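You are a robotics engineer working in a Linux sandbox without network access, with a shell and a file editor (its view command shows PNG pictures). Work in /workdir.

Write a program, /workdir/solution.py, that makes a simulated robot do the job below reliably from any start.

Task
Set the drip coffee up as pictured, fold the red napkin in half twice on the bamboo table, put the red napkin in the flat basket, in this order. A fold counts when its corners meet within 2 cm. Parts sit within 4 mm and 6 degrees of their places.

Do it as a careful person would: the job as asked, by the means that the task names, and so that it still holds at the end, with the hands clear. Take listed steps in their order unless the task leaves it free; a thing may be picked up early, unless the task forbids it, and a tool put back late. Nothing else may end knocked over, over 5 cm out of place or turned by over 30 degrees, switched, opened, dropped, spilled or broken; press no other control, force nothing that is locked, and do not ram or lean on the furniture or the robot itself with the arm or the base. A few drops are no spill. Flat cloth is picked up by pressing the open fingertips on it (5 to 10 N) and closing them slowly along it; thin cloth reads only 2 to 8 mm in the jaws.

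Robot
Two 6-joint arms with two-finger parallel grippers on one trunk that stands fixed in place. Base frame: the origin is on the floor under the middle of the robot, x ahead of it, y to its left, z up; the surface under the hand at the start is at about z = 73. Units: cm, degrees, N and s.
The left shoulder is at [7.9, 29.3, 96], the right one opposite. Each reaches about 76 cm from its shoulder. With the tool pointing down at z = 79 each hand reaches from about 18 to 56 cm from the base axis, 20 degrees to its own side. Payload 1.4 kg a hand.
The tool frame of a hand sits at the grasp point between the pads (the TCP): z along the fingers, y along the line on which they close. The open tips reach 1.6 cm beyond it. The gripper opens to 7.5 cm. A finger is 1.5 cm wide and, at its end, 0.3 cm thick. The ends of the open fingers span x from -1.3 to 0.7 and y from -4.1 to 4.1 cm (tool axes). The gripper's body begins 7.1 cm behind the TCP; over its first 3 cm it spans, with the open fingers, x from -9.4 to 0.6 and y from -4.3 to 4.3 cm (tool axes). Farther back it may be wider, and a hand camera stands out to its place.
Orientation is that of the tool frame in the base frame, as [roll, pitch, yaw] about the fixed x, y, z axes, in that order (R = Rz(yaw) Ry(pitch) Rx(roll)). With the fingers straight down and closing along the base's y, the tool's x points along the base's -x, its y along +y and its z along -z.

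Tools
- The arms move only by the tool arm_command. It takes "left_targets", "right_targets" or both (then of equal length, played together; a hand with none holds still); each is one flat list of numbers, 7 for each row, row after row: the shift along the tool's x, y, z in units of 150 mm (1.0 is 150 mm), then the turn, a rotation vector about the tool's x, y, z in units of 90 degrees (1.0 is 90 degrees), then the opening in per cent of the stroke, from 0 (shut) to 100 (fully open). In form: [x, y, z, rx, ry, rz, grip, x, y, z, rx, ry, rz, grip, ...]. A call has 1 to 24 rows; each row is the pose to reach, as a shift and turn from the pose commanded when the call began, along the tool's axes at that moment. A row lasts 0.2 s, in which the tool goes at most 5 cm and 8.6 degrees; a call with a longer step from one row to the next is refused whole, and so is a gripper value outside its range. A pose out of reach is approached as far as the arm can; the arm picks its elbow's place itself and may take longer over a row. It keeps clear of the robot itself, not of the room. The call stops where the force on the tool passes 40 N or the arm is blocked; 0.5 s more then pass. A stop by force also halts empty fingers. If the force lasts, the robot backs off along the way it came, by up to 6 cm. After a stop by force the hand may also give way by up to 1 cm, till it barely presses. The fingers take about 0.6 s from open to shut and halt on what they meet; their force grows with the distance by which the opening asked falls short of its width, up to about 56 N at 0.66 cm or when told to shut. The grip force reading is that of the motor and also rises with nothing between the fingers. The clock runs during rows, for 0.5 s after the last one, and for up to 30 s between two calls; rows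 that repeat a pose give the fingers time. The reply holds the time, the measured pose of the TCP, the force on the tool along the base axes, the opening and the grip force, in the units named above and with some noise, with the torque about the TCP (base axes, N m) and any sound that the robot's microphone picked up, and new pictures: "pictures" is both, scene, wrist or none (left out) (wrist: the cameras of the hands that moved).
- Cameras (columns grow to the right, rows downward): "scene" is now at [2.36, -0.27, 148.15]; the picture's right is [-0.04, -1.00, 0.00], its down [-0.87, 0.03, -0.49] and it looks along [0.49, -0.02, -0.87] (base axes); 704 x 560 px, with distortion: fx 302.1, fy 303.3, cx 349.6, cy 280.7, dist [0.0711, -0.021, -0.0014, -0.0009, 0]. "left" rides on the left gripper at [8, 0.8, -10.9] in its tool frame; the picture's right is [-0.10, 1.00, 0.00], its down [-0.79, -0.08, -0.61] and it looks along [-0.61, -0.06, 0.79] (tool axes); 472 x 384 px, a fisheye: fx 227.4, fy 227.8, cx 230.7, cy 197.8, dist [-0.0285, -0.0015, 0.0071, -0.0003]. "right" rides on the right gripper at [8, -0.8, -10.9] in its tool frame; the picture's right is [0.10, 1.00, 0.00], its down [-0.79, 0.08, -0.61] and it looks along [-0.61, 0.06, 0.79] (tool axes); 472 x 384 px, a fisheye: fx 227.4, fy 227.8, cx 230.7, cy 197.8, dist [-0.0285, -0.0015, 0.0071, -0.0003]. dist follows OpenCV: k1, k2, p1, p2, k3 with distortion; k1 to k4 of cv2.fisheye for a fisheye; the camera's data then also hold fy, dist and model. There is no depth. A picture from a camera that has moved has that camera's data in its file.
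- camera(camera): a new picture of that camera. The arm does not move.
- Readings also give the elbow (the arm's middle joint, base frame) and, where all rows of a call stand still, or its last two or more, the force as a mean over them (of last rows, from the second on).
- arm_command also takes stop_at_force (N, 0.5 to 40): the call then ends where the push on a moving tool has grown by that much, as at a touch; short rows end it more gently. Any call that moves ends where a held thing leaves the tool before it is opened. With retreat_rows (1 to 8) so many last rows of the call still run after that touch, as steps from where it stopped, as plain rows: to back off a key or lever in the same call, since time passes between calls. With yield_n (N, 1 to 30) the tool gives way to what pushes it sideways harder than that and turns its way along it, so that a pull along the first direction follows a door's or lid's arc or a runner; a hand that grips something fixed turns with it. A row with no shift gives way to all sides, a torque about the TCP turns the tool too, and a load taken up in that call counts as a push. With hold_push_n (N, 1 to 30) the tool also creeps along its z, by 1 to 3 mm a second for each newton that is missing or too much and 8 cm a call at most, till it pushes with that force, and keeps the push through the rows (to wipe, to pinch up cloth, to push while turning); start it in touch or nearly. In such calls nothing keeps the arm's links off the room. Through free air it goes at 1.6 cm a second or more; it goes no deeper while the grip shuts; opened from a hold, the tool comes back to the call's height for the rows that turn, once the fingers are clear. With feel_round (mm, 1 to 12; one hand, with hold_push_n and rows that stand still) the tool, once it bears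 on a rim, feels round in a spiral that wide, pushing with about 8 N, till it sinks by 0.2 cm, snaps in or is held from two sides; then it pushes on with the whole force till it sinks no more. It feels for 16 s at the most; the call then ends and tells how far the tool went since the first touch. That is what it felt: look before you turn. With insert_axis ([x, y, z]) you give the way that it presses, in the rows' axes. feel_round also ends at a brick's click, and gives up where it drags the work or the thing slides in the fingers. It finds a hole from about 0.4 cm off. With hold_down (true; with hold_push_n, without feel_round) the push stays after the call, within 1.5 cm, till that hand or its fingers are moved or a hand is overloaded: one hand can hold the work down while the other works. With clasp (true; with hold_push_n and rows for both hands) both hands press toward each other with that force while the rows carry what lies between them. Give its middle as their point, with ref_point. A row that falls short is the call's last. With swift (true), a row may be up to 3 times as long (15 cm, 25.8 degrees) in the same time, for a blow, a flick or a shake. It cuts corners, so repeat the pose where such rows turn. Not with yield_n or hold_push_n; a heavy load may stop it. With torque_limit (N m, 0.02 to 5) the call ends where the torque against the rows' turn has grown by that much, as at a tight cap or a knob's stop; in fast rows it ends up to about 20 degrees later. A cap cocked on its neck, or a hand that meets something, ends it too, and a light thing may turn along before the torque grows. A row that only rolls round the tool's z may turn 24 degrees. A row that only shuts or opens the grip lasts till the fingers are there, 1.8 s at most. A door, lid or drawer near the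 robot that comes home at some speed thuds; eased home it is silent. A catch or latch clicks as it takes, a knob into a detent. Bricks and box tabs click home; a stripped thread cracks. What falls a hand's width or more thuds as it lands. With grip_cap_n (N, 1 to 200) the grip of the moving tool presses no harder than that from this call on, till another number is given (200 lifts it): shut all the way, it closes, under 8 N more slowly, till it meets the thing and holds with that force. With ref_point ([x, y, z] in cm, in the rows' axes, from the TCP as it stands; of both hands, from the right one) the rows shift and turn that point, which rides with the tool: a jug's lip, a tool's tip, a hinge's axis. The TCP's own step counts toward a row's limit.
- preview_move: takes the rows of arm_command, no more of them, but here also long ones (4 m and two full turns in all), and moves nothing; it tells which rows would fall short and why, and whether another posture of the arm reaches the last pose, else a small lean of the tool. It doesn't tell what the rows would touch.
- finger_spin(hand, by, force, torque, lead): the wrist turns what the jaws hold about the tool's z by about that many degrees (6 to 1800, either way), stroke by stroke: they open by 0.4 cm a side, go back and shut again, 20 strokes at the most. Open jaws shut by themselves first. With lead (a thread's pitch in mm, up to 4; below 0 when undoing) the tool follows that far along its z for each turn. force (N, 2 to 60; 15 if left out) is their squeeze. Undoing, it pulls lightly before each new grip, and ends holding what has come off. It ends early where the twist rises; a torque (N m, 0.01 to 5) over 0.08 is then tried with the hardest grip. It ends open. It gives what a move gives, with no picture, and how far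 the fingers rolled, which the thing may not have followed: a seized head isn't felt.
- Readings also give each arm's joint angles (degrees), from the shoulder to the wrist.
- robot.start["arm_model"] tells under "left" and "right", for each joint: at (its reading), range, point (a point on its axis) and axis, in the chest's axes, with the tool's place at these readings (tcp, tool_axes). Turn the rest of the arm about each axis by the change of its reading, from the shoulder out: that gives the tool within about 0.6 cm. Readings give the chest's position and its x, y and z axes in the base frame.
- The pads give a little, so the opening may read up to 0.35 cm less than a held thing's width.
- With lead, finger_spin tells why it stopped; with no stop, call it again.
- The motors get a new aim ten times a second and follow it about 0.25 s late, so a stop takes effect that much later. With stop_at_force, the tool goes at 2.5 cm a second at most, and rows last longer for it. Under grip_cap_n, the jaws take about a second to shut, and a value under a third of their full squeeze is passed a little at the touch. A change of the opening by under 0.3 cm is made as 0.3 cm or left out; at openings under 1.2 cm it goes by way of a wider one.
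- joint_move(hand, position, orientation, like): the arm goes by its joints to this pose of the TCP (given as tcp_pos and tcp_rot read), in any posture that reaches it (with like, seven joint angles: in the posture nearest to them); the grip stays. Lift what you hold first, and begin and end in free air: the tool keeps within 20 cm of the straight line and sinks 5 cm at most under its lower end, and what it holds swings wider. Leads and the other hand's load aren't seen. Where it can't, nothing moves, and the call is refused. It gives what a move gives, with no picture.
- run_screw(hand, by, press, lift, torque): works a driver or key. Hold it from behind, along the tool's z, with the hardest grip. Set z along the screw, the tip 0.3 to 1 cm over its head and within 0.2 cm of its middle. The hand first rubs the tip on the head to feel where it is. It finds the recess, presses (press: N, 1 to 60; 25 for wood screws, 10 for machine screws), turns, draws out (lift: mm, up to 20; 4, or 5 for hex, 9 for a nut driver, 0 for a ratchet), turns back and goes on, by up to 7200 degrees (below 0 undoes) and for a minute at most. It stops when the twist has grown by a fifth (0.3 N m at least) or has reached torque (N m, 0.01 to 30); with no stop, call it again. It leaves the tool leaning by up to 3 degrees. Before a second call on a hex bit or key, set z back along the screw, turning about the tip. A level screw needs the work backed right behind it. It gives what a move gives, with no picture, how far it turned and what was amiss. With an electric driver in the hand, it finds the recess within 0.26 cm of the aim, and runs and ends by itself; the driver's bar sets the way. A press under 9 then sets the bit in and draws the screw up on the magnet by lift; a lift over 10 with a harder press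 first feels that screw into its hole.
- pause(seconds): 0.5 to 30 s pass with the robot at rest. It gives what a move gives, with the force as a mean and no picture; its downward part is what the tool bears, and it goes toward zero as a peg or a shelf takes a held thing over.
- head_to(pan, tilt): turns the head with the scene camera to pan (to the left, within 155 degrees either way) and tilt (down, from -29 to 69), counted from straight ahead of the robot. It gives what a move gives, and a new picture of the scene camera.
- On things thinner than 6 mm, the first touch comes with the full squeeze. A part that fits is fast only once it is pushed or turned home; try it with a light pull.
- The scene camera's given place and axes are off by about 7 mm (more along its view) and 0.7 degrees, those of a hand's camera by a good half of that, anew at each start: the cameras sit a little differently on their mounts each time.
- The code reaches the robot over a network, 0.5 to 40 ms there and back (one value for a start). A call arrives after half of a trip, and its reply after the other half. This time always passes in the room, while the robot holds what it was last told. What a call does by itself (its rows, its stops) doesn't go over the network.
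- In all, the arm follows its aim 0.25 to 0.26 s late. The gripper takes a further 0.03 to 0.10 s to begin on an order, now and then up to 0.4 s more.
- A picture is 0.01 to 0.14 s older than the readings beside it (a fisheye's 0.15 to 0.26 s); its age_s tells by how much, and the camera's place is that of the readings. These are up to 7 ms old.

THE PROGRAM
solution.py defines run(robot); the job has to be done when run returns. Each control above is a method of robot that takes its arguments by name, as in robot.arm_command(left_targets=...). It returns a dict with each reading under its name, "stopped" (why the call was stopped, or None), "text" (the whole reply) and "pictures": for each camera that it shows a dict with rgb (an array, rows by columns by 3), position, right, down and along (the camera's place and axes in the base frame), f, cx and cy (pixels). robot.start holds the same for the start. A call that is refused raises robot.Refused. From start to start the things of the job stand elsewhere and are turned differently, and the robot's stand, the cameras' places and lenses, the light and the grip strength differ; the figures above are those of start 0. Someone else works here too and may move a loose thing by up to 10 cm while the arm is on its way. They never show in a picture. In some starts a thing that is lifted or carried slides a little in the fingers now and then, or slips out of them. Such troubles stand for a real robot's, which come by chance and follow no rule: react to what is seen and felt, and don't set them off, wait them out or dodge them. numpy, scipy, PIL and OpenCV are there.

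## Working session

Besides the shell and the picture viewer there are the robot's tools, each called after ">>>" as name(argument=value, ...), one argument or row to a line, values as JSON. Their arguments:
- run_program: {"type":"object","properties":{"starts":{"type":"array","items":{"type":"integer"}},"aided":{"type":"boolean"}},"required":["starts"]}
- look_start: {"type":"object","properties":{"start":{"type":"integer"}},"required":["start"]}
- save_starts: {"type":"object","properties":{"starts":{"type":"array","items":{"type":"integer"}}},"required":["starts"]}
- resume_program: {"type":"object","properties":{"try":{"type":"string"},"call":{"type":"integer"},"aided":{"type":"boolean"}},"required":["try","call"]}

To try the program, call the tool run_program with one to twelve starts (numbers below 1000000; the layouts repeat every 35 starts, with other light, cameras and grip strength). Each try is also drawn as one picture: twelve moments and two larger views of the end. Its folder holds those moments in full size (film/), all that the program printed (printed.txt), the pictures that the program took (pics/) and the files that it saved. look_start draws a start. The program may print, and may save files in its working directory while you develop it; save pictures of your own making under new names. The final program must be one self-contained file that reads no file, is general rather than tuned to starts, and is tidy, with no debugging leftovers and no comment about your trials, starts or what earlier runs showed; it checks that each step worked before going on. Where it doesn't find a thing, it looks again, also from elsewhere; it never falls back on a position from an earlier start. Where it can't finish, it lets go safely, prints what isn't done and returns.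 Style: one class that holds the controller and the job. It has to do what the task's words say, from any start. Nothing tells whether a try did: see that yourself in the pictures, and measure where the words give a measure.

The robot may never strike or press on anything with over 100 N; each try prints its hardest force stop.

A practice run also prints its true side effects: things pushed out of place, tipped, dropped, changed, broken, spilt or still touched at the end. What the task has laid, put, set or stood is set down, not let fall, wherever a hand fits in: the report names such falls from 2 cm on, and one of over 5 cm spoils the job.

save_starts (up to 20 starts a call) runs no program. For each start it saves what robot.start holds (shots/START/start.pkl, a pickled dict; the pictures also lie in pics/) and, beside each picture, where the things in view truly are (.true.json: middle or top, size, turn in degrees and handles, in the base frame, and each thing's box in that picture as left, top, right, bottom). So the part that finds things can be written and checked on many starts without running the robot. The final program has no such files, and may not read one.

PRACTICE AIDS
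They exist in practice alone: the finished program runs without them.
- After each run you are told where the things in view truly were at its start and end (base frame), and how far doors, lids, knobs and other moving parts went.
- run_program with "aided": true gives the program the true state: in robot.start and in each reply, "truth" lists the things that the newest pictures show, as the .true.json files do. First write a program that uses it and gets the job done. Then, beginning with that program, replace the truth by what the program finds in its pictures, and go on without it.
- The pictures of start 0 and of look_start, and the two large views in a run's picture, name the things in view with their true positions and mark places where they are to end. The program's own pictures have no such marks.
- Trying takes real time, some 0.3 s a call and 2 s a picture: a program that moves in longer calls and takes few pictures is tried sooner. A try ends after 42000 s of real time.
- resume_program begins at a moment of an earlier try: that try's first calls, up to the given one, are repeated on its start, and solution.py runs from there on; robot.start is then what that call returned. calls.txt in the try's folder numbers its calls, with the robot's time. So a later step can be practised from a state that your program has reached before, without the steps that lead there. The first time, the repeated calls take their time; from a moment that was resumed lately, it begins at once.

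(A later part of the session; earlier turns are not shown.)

View /workdir/tmp/a.png

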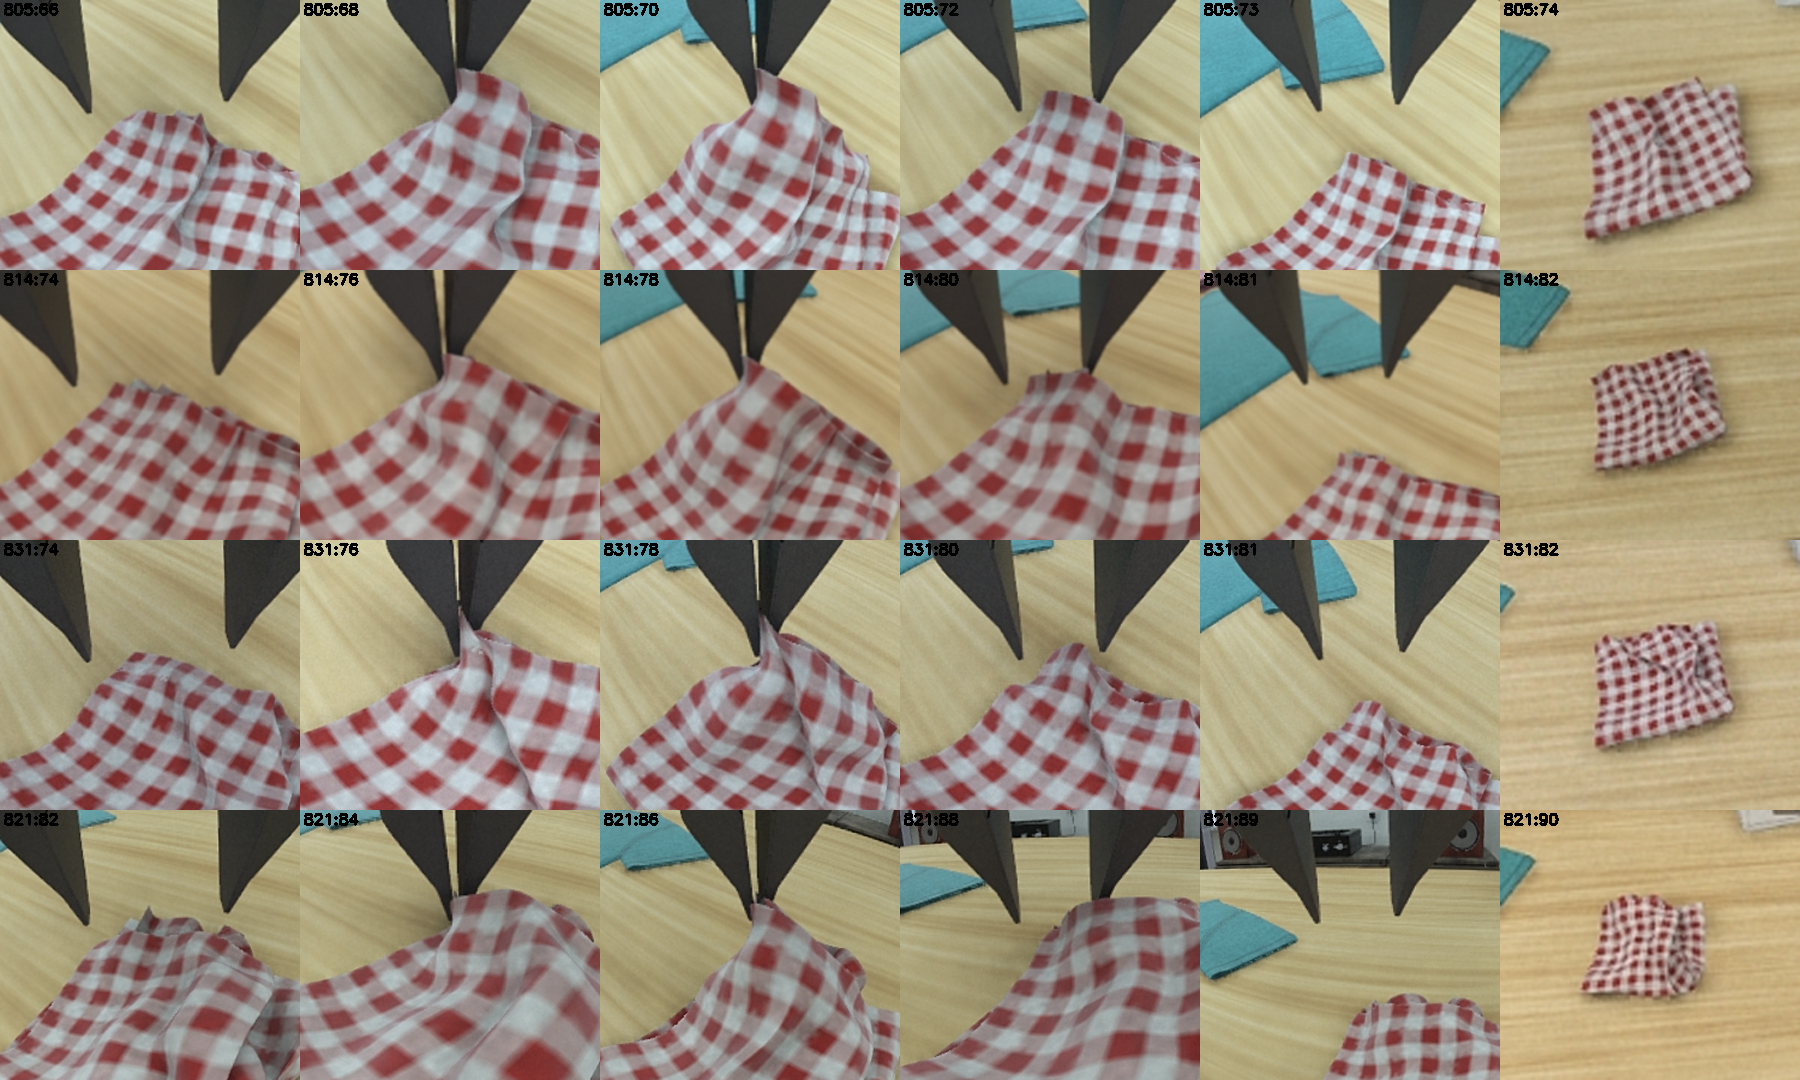

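```bash
cd /workdir/tmp; ls -d ../runs/033*; ls src_v* -d; grep -n "swivel" -r src_v*/ *.py | head -5; for d in ../runs/033*; do echo $d; grep -B3 -A3 -E "swivel" $d/out.txt | grep -E "swivel|NAP|level" | cut -c1-135 | tail -n 9 | head -8; done 2>/dev/null | head -50
```

```text
../runs/033_start595
../runs/033_start596
../runs/033_start597
../runs/033_start598
../runs/033_start602
../runs/033_start604
../runs/033_start605
../runs/033_start607
src_v12
src_v13
src_v14
70_v10.py:243:    def swivel(self):
70_v10.py:272:        self.find_napkin(0 if V['swivel'] else 20)
70_v9.py:244:    def swivel(self):
70_v9.py:273:        self.find_napkin(0 if V['swivel'] else 20)
e10.py:59:sub(x,"over2=-.4,low2=1.4,open2=3,fore2=.3","over2=-.7,low2=3.5,open2=4,fore2=.6");sub(x,"swivel=1","swivel=0")
../runs/033_start595
    NAP 190 l [45.7 25.8  0.1] [47.2 26.5  0.2] [47.6 23.9  0.4] [46.2 24.3  0.1] 0.29
#253 t604 w3310 swivel>pressed>pressed l 1 [42.36 17.76 74.68] lag [0. 0. 0.] F [-1.3, 0.8, 3.5] gap 5.99 0.0 
    NAP 191 l [49.  14.8  0.1] [50.5 14.1  0.2] [48.5 12.3  0.5] [48.1 13.6  0.1] 0.28
#254 t609 w3357 swivel l 19 [39.6  12.38 74.64] lag [0. 0. 0.] F [-0.2, 0.9, 4.2] gap 5.99 0.0 
    NAP 192 l [43.4  0.   0.1] [43.5 -1.6  0.2] [40.9 -0.9  0.5] [41.8  0.2  0.1] 0.28
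#255 t613 w3399 swivel l 19 [35.74  6.34 74.73] lag [0. 0. 0.] F [1.5, 0.6, 5.9] gap 5.99 0.0 
    NAP 193 l [43.1 -0.1  0.1] [43.1 -1.8  0.2] [40.3 -1.1  0.4] [41.5  0.1  0.1] 0.29
#256 t616 w3413 swivel>rise l 9 [34.85  6.56 78.99] lag [-0.91  0.24 -1.69] F [-0.3, -0.2, -0.7] gap 5.99 0.0 
../runs/033_start596
    NAP 180 l [46.1 11.4  0.2] [45.5 12.8  1. ] [43.5 12.1  0.5] [46.5 11.7  0.1] 0.27
#237 t534 w3012 swivel>pressed>pressed l 1 [42.45  3.15 74.46] lag [0. 0. 0.] F [-0.7, 1.0, 4.0] gap 6.01 0.6 
    NAP 181 l [50.7  7.8  0.2] [51.2  9.   1. ] [49.3  8.   0.6] [51.2  7.8  0.1] 0.26
#238 t539 w3072 swivel l 20 [41.87  2.85 74.36] lag [0. 0. 0.] F [-2.0, -1.0, 5.5] gap 6.01 0.2 
    NAP 182 l [52.7 -0.4  0.2] [53.8 -0.2  1. ] [51.8  0.1  0.6] [53.1 -0.8  0.1] 0.25
#239 t544 w3134 swivel l 20 [43.32  2.34 74.41] lag [0. 0. 0.] F [0.3, -1.6, 6.8] gap 6.01 0.2 
    NAP 183 l [52.7 -0.4  0.2] [53.3 -0.1  1.1] [51.5  0.2  0.5] [53.  -0.8  0.1] 0.26
#240 t546 w3153 swivel>rise l 9 [42.74  2.92 78.18] lag [-0.61  0.62 -2.21] F [0.2, 1.1, -0.3] gap 6.01 0.1 
../runs/033_start597
    NAP 167 l [45.1 28.7  0.1] [43.7 29.3  0.1] [43.6 28.9  0.2] [44.7 28.5  0.1] 0.28
#238 t536 w2876 swivel>pressed>pressed l 1 [43.72 20.33 74.57] lag [0. 0. 0.] F [-0.6, 1.2, 5.8] gap 5.97 0.1 
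    NAP 168 l [51.8 15.3  0.1] [51.7 16.9  0.1] [51.3 16.8  0.2] [51.4 15.6  0.1] 0.28
#239 t540 w2942 swivel l 20 [43.65 13.53 74.64] lag [0. 0. 0.] F [-0.4, 0.9, 3.7] gap 5.97 0.0 
    NAP 169 l [48.7  0.8  0.1] [49.9  1.7  0.1] [49.6  1.8  0.2] [48.6  1.3  0.1] 0.27
#240 t545 w3004 swivel l 20 [43.01  6.67 74.72] lag [0. 0. 0.] F [-0.5, 2.0, 4.6] gap 5.97 0.0 
    NAP 170 l [48.6  0.8  0.1] [49.8  1.7  0.1] [49.5  1.8  0.2] [48.6  1.2  0.1] 0.27
#241 t547 w3019 swivel>rise l 9 [42.55  6.76 79.15] lag [-0.49  0.09 -1.52] F [0.9, -0.2, -0.7] gap 6.0 0.1 
../runs/033_start598
{'low1': 3, 'swivel': 0, 'inset3': 7.6}
../runs/033_start602
    NAP 208 l [48.5  3.4  0.1] [49.2  5.7  0.2] [50.2  3.7  1.3] [47.8  4.2  0.1] 0.28
#281 t673 w3589 swivel>pressed>pressed l 1 [44.67 -4.33 75.57] lag [0. 0. 0.] F [-0.3, 1.0, 5.6] gap 5.99 0.0 
    NAP 209 l [48.   1.5  0.1] [49.5  3.5  0.2] [49.6  0.9  1. ] [47.6  2.5  0.1] 0.28
#282 t678 w3685 swivel l 19 [39.84 -5.61 75.74] lag [0. 0. 0.] F [1.2, -0.3, 3.9] gap 5.99 0.0 
    NAP 210 l [43.8 -4.5  0.1] [46.2 -3.9  0.2] [44.6 -6.   0.9] [44.1 -3.5  0.1] 0.28
#283 t682 w3764 swivel l 19 [32.12 -4.63 75.7 ] lag [0. 0. 0.] F [2.2, -1.3, 7.1] gap 5.99 0.1 
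    NAP 211 l [43.5 -4.6  0.1] [45.9 -4.2  0.2] [44.2 -6.2  0.9] [43.8 -3.7  0.1] 0.28
#284 t684 w3787 swivel>rise l 9 [30.8  -3.37 79.41] lag [-1.33  1.22 -2.23] F [-0.2, 0.4, -0.5] gap 5.99 0.0 
../runs/033_start604
    NAP 170 r [53.2  6.   0.1] [48.7  7.7  0.6] [51.2  6.4  0.8] [51.5  6.   0.1] 0.28
#231 t512 w2873 swivel>pressed>pressed r 1 [47.09 -2.97 74.77] lag [0. 0. 0.] F [1.6, 0.8, 1.2] gap 5.96 0.2 
    NAP 171 r [56.9  1.8  0.1] [54.2  5.6  0.7] [55.6  2.4  0.8] [55.5  2.7  0.1] 0.28
#232 t517 w2935 swivel r 18 [45.99 -3.25 74.61] lag [0. 0. 0.] F [-1.5, -2.1, 5.3] gap 5.96 0.0 
    NAP 172 r [58.1 -4.2  0.1] [58.   0.5  0.7] [57.1 -2.8  0.8] [57.4 -2.6  0.1] 0.29
#233 t521 w2993 swivel r 18 [46.64 -3.24 74.67] lag [0. 0. 0.] F [2.4, -0.2, 7.3] gap 5.96 0.1 
    NAP 173 r [57.7 -4.6  0.1] [57.8  0.1  0.7] [56.6 -3.2  0.8] [57.1 -3.   0.1] 0.29
#234 t523 w3011 swivel>rise r 9 [45.35 -3.74 78.  ] lag [-1.36 -0.45 -2.76] F [0.0, 0.2, -0.5] gap 5.96 0.1 
../runs/033_start605
{'swivel': 0, 'inset3': 3.5}
../runs/033_start607
```

```bash
cd /workdir; ls; wc -l src/*.py; cat build.sh; cat tmp/x2.py; cat tmp/vars.py
```

```text
build.sh
pics
runs
shots
solution.py
src
start0
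tmp
  159 src/10_geom.py
   80 src/20_shapes.py
  233 src/30_vision.py
   88 src/35_search.py
  213 src/40_plan.py
   76 src/45_cloth.py
  348 src/50_class.py
  165 src/60_coffee.py
  326 src/70_napkin.py
   58 src/80_run.py
 1746 total
#!/bin/bash
cd /workdir; cat src/[0-9]*.py > tmp/core.py
cp tmp/core.py solution.py; for f in "$@"; do cat tmp/$f.py >> solution.py; done
python3 -c "import ast;ast.parse(open('/workdir/solution.py').read())"

import os
K=os.getcwd().split('start')[-1]
V=dict(aside=17,levels=8,slack=.25,force=8,force2=6,share=.2,follow=.4,margin=3.7,room1=3,near1=27,gap1=5,deep1=3.5,up1=24,way1=((8,6.5),(3,3.2)),hold1=(3.6,3.6),inset1=(1.4,1.2),bias1=(-.4,.35),low1=2,thick=.15,open1=3,fore1=.9,inset5=2.0,up2=13,up3=22,wait2=1.3,lean2=44,out2=0,loose2=.3,gap2=5,deep2=3.3,inset2=(2.0,1.2),far=47,over2=-.4,low2=1.6,way2=((-7,6.5),(-3,2.6)),open2=3,fore2=3.2,behind=6.9,past=.5,gap4=1.3,lift4=.2,follow4=.55,inset4=1.0,lean4=4,deep3=3,gap3=7.4,tests='',coffee=0,cap=840)
V.update(VARS.get(int(K.split('_')[0]),{}))
def tc(s): return np.array(s.truth['red napkin']['own_corners'])
_obs=Dbg.observe
def obs(s,c,p):
    r=_obs(s,c,p)
    if 'red napkin' in s.truth and 'tea' in s.placed:
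        C=tc(s);s.P('    NAP',s.nobs-1,c[0],*(C-[0,0,73]),s.truth['red napkin'].get('lies_open'))
    return r
Dbg.observe=obs
def spot(s,hand,frame,side,within):
    f=Job.spot_corner(s,hand,frame,side,within);s.P('    hem',hand[0],within,'from',frame[:2,3],'by',f);return f
Dbg.spot_corner=spot
def pressed(s,frames,held,deep,force):
    Job.pressed(s,frames,held,deep,force)
    for h,f in frames.items():
        t=invert(f)@s.tool(h);s.P('@ pressed',h[0],'obs',s.nobs-1,'miss',held[h]-deep[h],'z %.2f'%carry(t,TIPS)[2],'roll %.1f'%(np.degrees(t[2,1])*np.sign(t[0,1])),s.tilts.get(h))
Dbg.pressed=pressed
Dbg.levelled=lambda s,w,g,r:s.P('@ level',*['%s %.2f F%.0f>%.1f'%(h[0],s.lever(h,w[h])/g*2,s.reading[h+'_force'][2],r[h]) for h in r])
_att=Job.attempt
def att(s,step,*a):
    if step.__name__=='begin': s.P(VARS.get(int(K.split('_')[0])))
    if not V['coffee'] and step.__name__ in('place','make_room'):
        if a: s.placed.append(a[0]);s.put(a[0],seat(a[0],s.poses()),[0]*6)
        return True
    if step.__name__=='stow' and V.get('once',1):
        try: step();return True
        except RuntimeError as e: s.P('>>',e);s.release();s.survey();return False
    r=_att(s,step,*a)
    if not r: s.P('FAILED',step.__name__,*a)
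    if a==('tea',): s.P('COFFEE DONE at call',s.n);pickle.dump(s.state(),open('coffee.pkl','wb'))
    if not r and step.__name__ in('place','make_room'):
        with contextlib.suppress(RuntimeError): s.release()
        if a: s.placed.append(a[0]);s.missed.discard(a[0])
        return True
    return r
Dbg.attempt=att
_note=Dbg.note
def note(s,r):
    _note(s,r)
    if r['clock']>(V['cap'] if V['coffee'] else 330): raise KeyboardInterrupt('cap')
Dbg.note=note
if not V['coffee']:
    def see(s,c,name): return None if name in s.placed else _see(s,c,name)
    _see=Dbg.see;Dbg.see=see

A=dict(tests='oc');B=dict(tests='Lco',inset2=(2.8,1.2));C=dict(tests='FsLc',lift4=.1,deep3=3.8)
VARS={805:A,806:B,807:C,808:A,811:B,812:C,814:A,821:B,826:C,831:A,834:B,838:C}
```

```bash
cd /workdir; cat src/70_napkin.py
```

```text
    # ------------------------------------------------------------ the napkin

    def find_napkin(self, yaw=0):
        """Looks the table over and finds the napkin; returns its length along yaw and its width."""
        self.survey()
        picture, eye = self.pictures['scene'], self.eye('scene')
        spots = cloth_spots(picture, eye)
        if len(spots) * PITCH ** 2 < 100:
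            raise RuntimeError('not found: napkin')
        self.corners, frame = cloth_corners(spots, yaw)
        self.cloth, self.edge = spots[::7], self.edge or table_edge(picture, eye, frame[1, 3])
        return np.ptp(carry(invert(frame), spots)[:, :2], axis=0)

    def fit_open_napkin(self):
        for quarter in range(4):
            yaw = heading(self.corners[2:].sum(0) - self.corners[:2].sum(0)) + 90 * quarter
            self.put('napkin', flat_frame(self.cloth.mean(0), yaw), [0.5, 0.5, 0.02, 0.1, 0.1, 2])
            if self.see('scene', 'napkin'):
                self.corners = np.roll(carry(self.pose('napkin'), CORNERS), quarter, 0)
                return
        del self.anchor['napkin']

    def spot_corner(self, hand, frame, side, within):
        """The shift that puts a frame on a corner in a hand's last picture, or None. The cloth lies toward x and side."""
        picture, eye = self.pictures[hand], self.eye(hand)
        spots = carry(invert(frame), cloth_spots(picture, eye))[:, :2] * [1, side]
        spots = spots[(abs(spots - 1.5) < within + 2).all(1)]
        if len(spots) < 40:
            return None
        corner = spots[np.argmin(spots.sum(1))]
        for axis in (0, 1):
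            along = spots[abs(spots[:, 1 - axis] - corner[1 - axis] - 1.3) < 0.7]
            corner[axis] = np.quantile(along[:, axis], 0.02) if len(along) else corner[axis]
        found = frame @ shift(corner[0], side * corner[1])
        around = carry(invert(eye) @ found, [[x, side * y, 0] for x, y in itertools.product((-0.9, 0, 1), repeat=2)])
        if abs(corner).max() < within and sample(picture['clear'], project(picture, around)).min() > 0.9:
            return (found - frame)[:3, 3]
        return None

    def spot_edges(self, hand, frame, side, within):
        """Does the same by the edges that meet at the corner, which a finger may hide."""
        spots = carry(invert(frame), cloth_spots(self.pictures[hand], self.eye(hand)))[:, :2] * [1, side]
        corner = np.quantile(spots, 0.01, axis=0) if len(spots) * PITCH ** 2 > 100 else np.full(2, np.inf)
        return frame[:3, :2] @ (corner * [1, side]) if abs(corner).max() < within else None

    def track(self, frames, doubts, side, hem=True):
        """Corrects the hands' frames on their corners; a corner not yet seen moves with the other."""
        spot = self.spot_corner if hem else self.spot_edges
        steps = {hand: spot(hand, frames[hand], side * SIDE[hand], doubt) for hand, doubt in doubts.items()}
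        for (hand, step), other in zip(steps.items(), reversed(steps.values())):
            if step is not None:
                frames[hand], doubts[hand] = shift(*step) @ frames[hand], max(doubts[hand] / 2, 1.5)
            elif other is not None and doubts[hand] > 3:
                frames[hand] = shift(*other) @ frames[hand]
            else:
                doubts[hand] = min(1.5 * doubts[hand], 6)

    def lead(self, *aims, level=(), upright=10, onward=(0, 0, 0), **options):
        """Moves the hands' fingertips through spots, each hand tilted so that it has room there and a step onward."""
        ways = {hand: [] for hand in aims[0]}
        for aim in aims:
            tools, tilts = ease(aim, self.poses(), self.tilts, level, self.tools(), 0, upright, onward)
            self.tilts.update(tilts)
            for hand, way in ways.items():
                way.append(self.reading_for(hand, tools[hand]))
        if not self.glide(ways, **options):
            for hand in ways:
                self.settle(hand)
            self.glide({hand: way[-1:] for hand, way in ways.items()}, **options)
            if self.reading['stopped'] or max(norm((tools[hand] - self.tool(hand))[:3, 3]) for hand in ways) > 3:
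                raise RuntimeError('the arms did not get to where they were sent')
        return tools

    def press(self, ways, gap, share, force):
        """Presses open fingers down and rolls each hand until both bear, the one toward its way the more by a share."""
        rolls, steps = dict.fromkeys(ways, 0.0), dict.fromkeys(ways, 1.2)
        for tries in range(V['levels']):
            rows = {}
            for hand, roll in rolls.items():
                tips = shift(*carry(self.aim[hand], TIPS)) @ turn(2, heading(ways[hand]))
                rows[hand] = [(tips @ turn(1, roll) @ invert(tips) @ self.aim[hand], gap)] * (5 if tries else 10)
            self.play(rows, hold_push_n=force)
            for hand, before in rolls.items():
                miss = share - self.lever(hand, ways[hand]) / (gap / 2)
                steps[hand] *= 0.6 if miss * before < 0 else 1
                rolls[hand] = np.sign(miss) * steps[hand] * (abs(miss) > 0.5)
            self.levelled(ways, gap, rolls)
            if not any(rolls.values()):
                break
        for hand in (hand for hand, roll in rolls.items() if share and not roll):
            self.learn(lambda x: self.on_table(hand, ways[hand], x), hand)

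    def on_table(self, hand, way, x):
        """The misfit of a pressed hand whose finger toward way stands on the cloth, and the other on the table."""
        tool = self.tool(hand, x)
        roll = np.degrees(tool[2, 1]) * np.sign(tool[:3, 1] @ way)
        return np.array([(carry(tool, TIPS)[2] - TABLE - 0.05) / 0.25, (roll - 1.3) / 1.0])

    def lever(self, hand, way):
        """How far toward way from the middle of the fingertips the table bears on them."""
        push = np.array(self.reading[hand + '_force'])
        moment = 100 * np.array(self.reading[hand + '_moment']) - np.cross(self.tool(hand)[:3, :3] @ TIPS, push)
        return moment @ np.cross(way, [0, 0, 1]) / max(push[2], 3)

    def levelled(self, *args):
        pass

    def holds_cloth(self, hand):
        return self.gap[hand] == 0 and 0.07 < self.reading[hand + '_finger_gap'] < 2.0 and not self.load(hand)

    def pinch(self, frames, doubts, facings, gap, deep, layers, upright=10, skew=0):
        """Gathers cloth between the fingers and lifts it a little. Returns where the inner fingers hold it.

        Each hand has a frame on a corner, with x into the cloth, and a spot deep in that frame for its inner finger.
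        The outer one stands on the table and sweeps up the hem. With a skew, both close across the corner.
        """
        def way(hand):
            return (frames[hand] @ turn(2, skew))[:3, 0]

        def aim(hand):
            return carry(frames[hand], [*deep[hand], 0]) - way(hand) * gap / 2, heading(way(hand)) + 90 * facings[hand]

        def over(hand, z):
            (spot, yaw), (swing, lean, _) = aim(hand), self.tilts[hand]
            back = z * np.tan(np.radians(lean)) + 0.012 * lean
            return tips_pose(spot + carry(turn(2, yaw + swing), [-back, 0, z]), yaw + swing, lean, -(1 + 0.8 * layers) * hem * facings[hand])

        def tilt(guesses):
            self.tilts.update(ease({hand: aim(hand) for hand in frames}, self.poses(), guesses, frames, self.tools(), gap, upright)[1])

        height, hem = 0.5 * layers - 0.3, not skew
        tilt(None)
        for hand in frames:
            self.travel(hand, over(hand, 9), gap=gap, look=True)
        for z in (height + 4, height + 1):
            self.track(frames, doubts, 1, layers < 4)
            tilt(self.tilts)
            self.glide({hand: [self.reading_for(hand, over(hand, z))] for hand in frames}, speed=2.0, look=True)
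        self.anchor.pop('napkin', None)
        self.track(frames, doubts, 1, layers < 4)
        if max(doubts.values()) >= 6:
            raise RuntimeError("the napkin's corner is not where it was")
        for hand, _ in itertools.product(frames, range(2)):
            if norm((over(hand, height + 0.7) - self.tool(hand))[:2, 3]) > 0.2:
                self.nudge(hand, over(hand, height + 0.7))
        held = {hand: deep[hand] + (carry(self.tool(hand), TIPS) - carry(over(hand, height + 0.7), TIPS)) @ frame[:3, :2]
                for hand, frame in frames.items()}
        self.press({hand: way(hand) for hand in frames}, gap, V['share'] * hem, V['force'])
        self.pressed(frames, held, deep, V['force'])
        for _ in range(4):
            gaps = {hand: self.reading[hand + '_finger_gap'] for hand in frames}
            shares = [*np.linspace(1, 0, int(max(gaps.values()) / 0.35) + 2)[1:], 0, 0]
            if self.play({hand: [gathering(self.aim[hand], way(hand), gaps[hand], gaps[hand] * share, V['thick'] * (layers - 1) * hem, V['follow'] * hem)
                                 for share in shares] for hand in frames}, look=True, hold_push_n=V['force']):
                break
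        self.rise(frames, 3, 0)
        if not all(map(self.holds_cloth, frames)):
            raise RuntimeError('the fingers did not catch the napkin')
        return held

    def pressed(self, frames, held, deep, force):
        self.play({hand: [(self.aim[hand], self.gap[hand])] for hand in frames}, look=True, hold_push_n=force)

    def near_corners(self):
        """A frame in the middle of the near side with x along the napkin, and like frames on that side's ends."""
        yaw = heading(self.corners[2:].sum(0) - self.corners[:2].sum(0))
        return flat_frame(self.corners[:2].mean(0), yaw), {hand: flat_frame(corner, yaw) for hand, corner in zip(SIDE, self.corners)}

    def align(self, tools):
        for (hand, goal), _ in itertools.product(tools.items(), range(2)):
            if abs(goal - self.tool(hand))[:3, 3].max() > 0.25:
                self.nudge(hand, goal)

    def slacken(self, frames):
        """Shifts the hands' frames toward each other, by more than the taut cloth holds the hands back."""
        way = turn(2, heading(carry(self.tool('left'), TIPS) - carry(self.tool('right'), TIPS)))[:3, 0]
        pull = np.mean([side * way @ (self.read(hand) - self.aim[hand])[:3, 3] for hand, side in SIDE.items()])
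        for hand, side in SIDE.items():
            frames[hand] = shift(*side * way * (pull + V['slack']) * (pull > 0.15)) @ frames[hand]

    def open_toward(self, hands, move, opening):
        """Opens the fingers while the hands make a small move."""
        shares = [*np.linspace(0, 1, int(4 + norm(move)) + 1)[1:], 1]
        if not self.play({hand: [(shift(*move * share) @ self.aim[hand], opening * share) for share in shares] for hand in hands}, look=True):
            self.play({hand: [(self.aim[hand], opening)] * 3 for hand in hands}, look=True)

    def rise(self, hands, height, gap=None):
        self.glide({hand: [shift(z=height) @ self.aim[hand]] for hand in hands}, gap=gap, speed=1.5, look=True)
        for hand in hands:
            self.settle(hand)

    def touch(self, aims, onward, gap=0.0, roll=0.0):
        """Presses fingertips on the cloth at spots, the hands leaning as little as lets them move onward."""
        ends = {hand: (spot + onward, yaw) for hand, (spot, yaw) in aims.items()}
        self.tilts.update(ease(ends, self.poses(), None, aims, self.tools(), 3, V['lean4'])[1])
        for z in (6, 2.2):
            poses = {}
            for hand, (spot, yaw) in aims.items():
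                swing, lean, _ = self.tilts[hand]
                poses[hand] = tips_pose(spot + carry(turn(2, yaw + swing), [-z * np.tan(np.radians(lean)), 0, z]), yaw + swing, lean, roll)
            self.glide({hand: [self.reading_for(hand, pose)] for hand, pose in poses.items()}, gap=gap, speed=2.0, look=z < 3)
        self.align(poses)
        self.play({hand: [(self.aim[hand], gap)] * 10 for hand in aims}, look=True, hold_push_n=V['force2'])

    def smooth(self, hand, corner, inset):
        """Strokes a creased hem flat toward a corner, a frame with x into the cloth.

        One finger holds the cloth down while the other, a little higher, opens over the hem.
        """
        way, start, lift = corner[:3, 0], V['gap4'], V['lift4']
        spot = carry(corner, [V['behind'] - start / 2, inset, 0])
        self.touch({hand: (spot, heading(way) + 90)}, -3 * way, start, np.degrees(lift / (start + 0.3)))
        gaps = np.minimum(np.arange(start + 0.4, V['behind'] + V['past'] + 0.8, 0.4), V['behind'] + V['past'])
        self.play({hand: [gathering(self.aim[hand], way, start, gap, -lift, V['follow4']) for gap in gaps]}, look=True, hold_push_n=V['force2'])

    def slide(self, aims, way):
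        """Presses shut fingers on the napkin and draws it over the table."""
        self.touch(aims, way)
        self.glide({hand: [shift(*way) @ self.aim[hand]] for hand in aims}, speed=0.8, hold_push_n=V['force2'])
        self.rise(aims, 8)
        self.corners += way

    def draw_back(self):
        """Slides the open napkin away from the table's edge and the trunk until there is room to pinch its near hem."""
        start, facings = self.near_corners()[0], {'left': -0.5, 'right': 0.5}
        way = start[:3, 0] * (max(self.edge + V['room1'], V['near1']) - self.corners[:2, 0].min())
        if way[0] > 1.5:
            self.anchor.pop('napkin', None)
            for hand, pose in ease(line_aims(start, 11, 12, 26, facings), self.poses())[0].items():
                self.travel(hand, pose, gap=0)
            self.slide(line_aims(start, 13, 0, 22, facings), way)

    def first_fold(self):
        """Lifts the napkin by its near corners, lays its lower half down and the upper half back on it."""
        def aims(frame, x, z):
            return line_aims(frame, x, z, width, facings)

        def over(x, z):
            return {hand: (carry(frame, [V['hold1'][hand == 'right'] + x, held[hand][1] + V['bias1'][hand == 'right'], z]), heading(site[:2, 0]) + 90) for hand, frame in ends.items()}

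        self.fit_open_napkin()
        self.draw_back()
        facings, site = {'left': 1, 'right': 1}, strip_site(self.poses(), self.edge, self.corners[:, 1].max())
        start, frames = self.near_corners()
        lean = ease(line_aims(site, 4, 3, 27.5, facings), self.poses(), None, SIDE)[1]['left'][1]
        held = self.pinch(frames, dict.fromkeys(SIDE, 4), facings, V['gap1'],
                          {hand: (V['deep1'], SIDE[hand] * inset) for hand, inset in zip(SIDE, V['inset1'])}, 1, np.clip(lean - 5, 10, V['up1']))
        width, hang = norm(self.corners[0] - self.corners[1]) + held['left'][1] - held['right'][1], SQUARE - 2.6
        self.lead(aims(start, 4, 6), aims(start, 7, 17), aims(start, 9, hang + 2), speed=2.0, look=True)
        self.lead(*(aims(blend(start @ shift(9), site @ shift(-2), share), 0, hang + 2) for share in (0.25, 0.5, 0.75, 1)), speed=2.0, look=True)
        self.lead(aims(site, 3.5, hang - 3), aims(site, 10, hang - 10), aims(site, 17, hang - 17), speed=1.5, look=True)
        ends = {hand: site @ shift(y=-SIDE[hand] * SQUARE / 2) for hand in SIDE}
        doubts = dict.fromkeys(SIDE, 6)
        for x, z in (*V['way1'], (0, V['low1'])):
            self.track(ends, doubts, 1)
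            self.lead(over(x, z), level=SIDE if z < 5 else (), speed=1.5, look=True)
        self.slacken(ends)
        self.align(self.lead(over(0, V['low1']), level=SIDE, speed=1.0))
        self.open_toward(SIDE, -site[:3, 0] * V['fore1'], V['open1'])
        self.retire(SIDE, 6, ['left'])
        self.smooth('right', ends['right'], V['inset5'])
        self.retire(['right'], 8)

    def second_fold(self):
        """Lifts the strip's near end over to its far end, and smooths the pinched hem down."""
        def over(x, z, hands=SIDE):
            return {hand: (carry(ends[hand], [held[hand][0] - x, span * (hand == 'right') - held['left'][1] - V['out2'], z]),
                           heading(start[:2, 0]) + 90 * facings[hand]) for hand in hands}

        facings, held, tips = {'left': -1, 'right': 1}, {}, {}
        start, frames = self.near_corners()
        for hand, inset in zip(SIDE, V['inset2']):
            held |= self.pinch({hand: frames[hand]}, {hand: 5}, facings, V['gap2'], {hand: (V['deep2'], SIDE[hand] * inset)}, 2, V['up2'])
            tips[hand] = carry(self.tool(hand), TIPS)
            if hand == 'left':
                self.go(hand, tips_pose([*tips[hand][:2], TABLE + V['wait2']], heading(start[:2, 0]) - 90, V['lean2']), speed=2.0)
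        span = (tips['left'] - tips['right']) @ start[:3, 1] - V['loose2']
        back = max(self.corners[2:, 0].mean() - max(V['far'], self.edge + 18), 0)
        ends = dict.fromkeys(SIDE, flat_frame(self.corners[3] - back * start[:3, 0], heading(start[:2, 0]) + 180))
        self.lead(over(-20.5, 6), over(-17.5, 10), over(-11, 11), speed=1.5, look=True)
        doubts, style = {'left': 7}, dict(level=['left'], upright=V['up3'], onward=start[:3, 0] * V['fore2'])
        for x, z in (*V['way2'], (V['over2'], V['low2'])):
            self.track(ends, doubts, -1)
            ends['right'] = ends['left']
            self.lead(over(x, z), **style, speed=1.5, look=True)
        self.slacken(ends)
        for hand in ('right', 'left'):
            self.align(self.lead(over(V['over2'], V['low2'], [hand]), **style, speed=1.5, look=True))
            self.open_toward([hand], style['onward'], V['open2'])
            self.retire([hand], 7, {hand} - {'left'})
        self.smooth('left', ends['left'], V['inset4'])
        self.retire(['left'], 8)

    def fold(self):
        """Folds the napkin until its outline is that of four layers."""
        for _ in range(3):
            length, width = self.find_napkin()
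            if max(length, width) < 21:
                return
            if length < 26 or 21 < width < 26:
                break
            (self.first_fold if width > 21 else self.second_fold)()
        raise RuntimeError('the napkin does not lie fit for folding')

    def retire(self, hands, height, leaving=None):
        """Takes hands up off the cloth, and then those that are leaving toward their own sides."""
        self.rise(hands, height)
        aims = {}
        for hand in hands if leaving is None else leaving:
            spot, yaw = carry(self.tool(hand), TIPS), heading(-self.tool(hand)[:2, 0])
            aims[hand] = np.array([0.55 * spot[0] + 16, spot[1] - V['aside'] * SIDE[hand], TABLE + 17]), 0.6 * yaw
        if aims:
            self.lead(aims)

    def share_in_basket(self):
        self.find_napkin(10)
        return np.mean(abs(carry(invert(self.pose('basket')), self.cloth)[:, :2]).max(1) < 11)

    def stow(self):
        if self.share_in_basket() < 0.1:
            self.slide_napkin()
            self.draw_into_basket()
        if self.share_in_basket() < 0.9:
            raise RuntimeError('the napkin does not lie in the basket')
```

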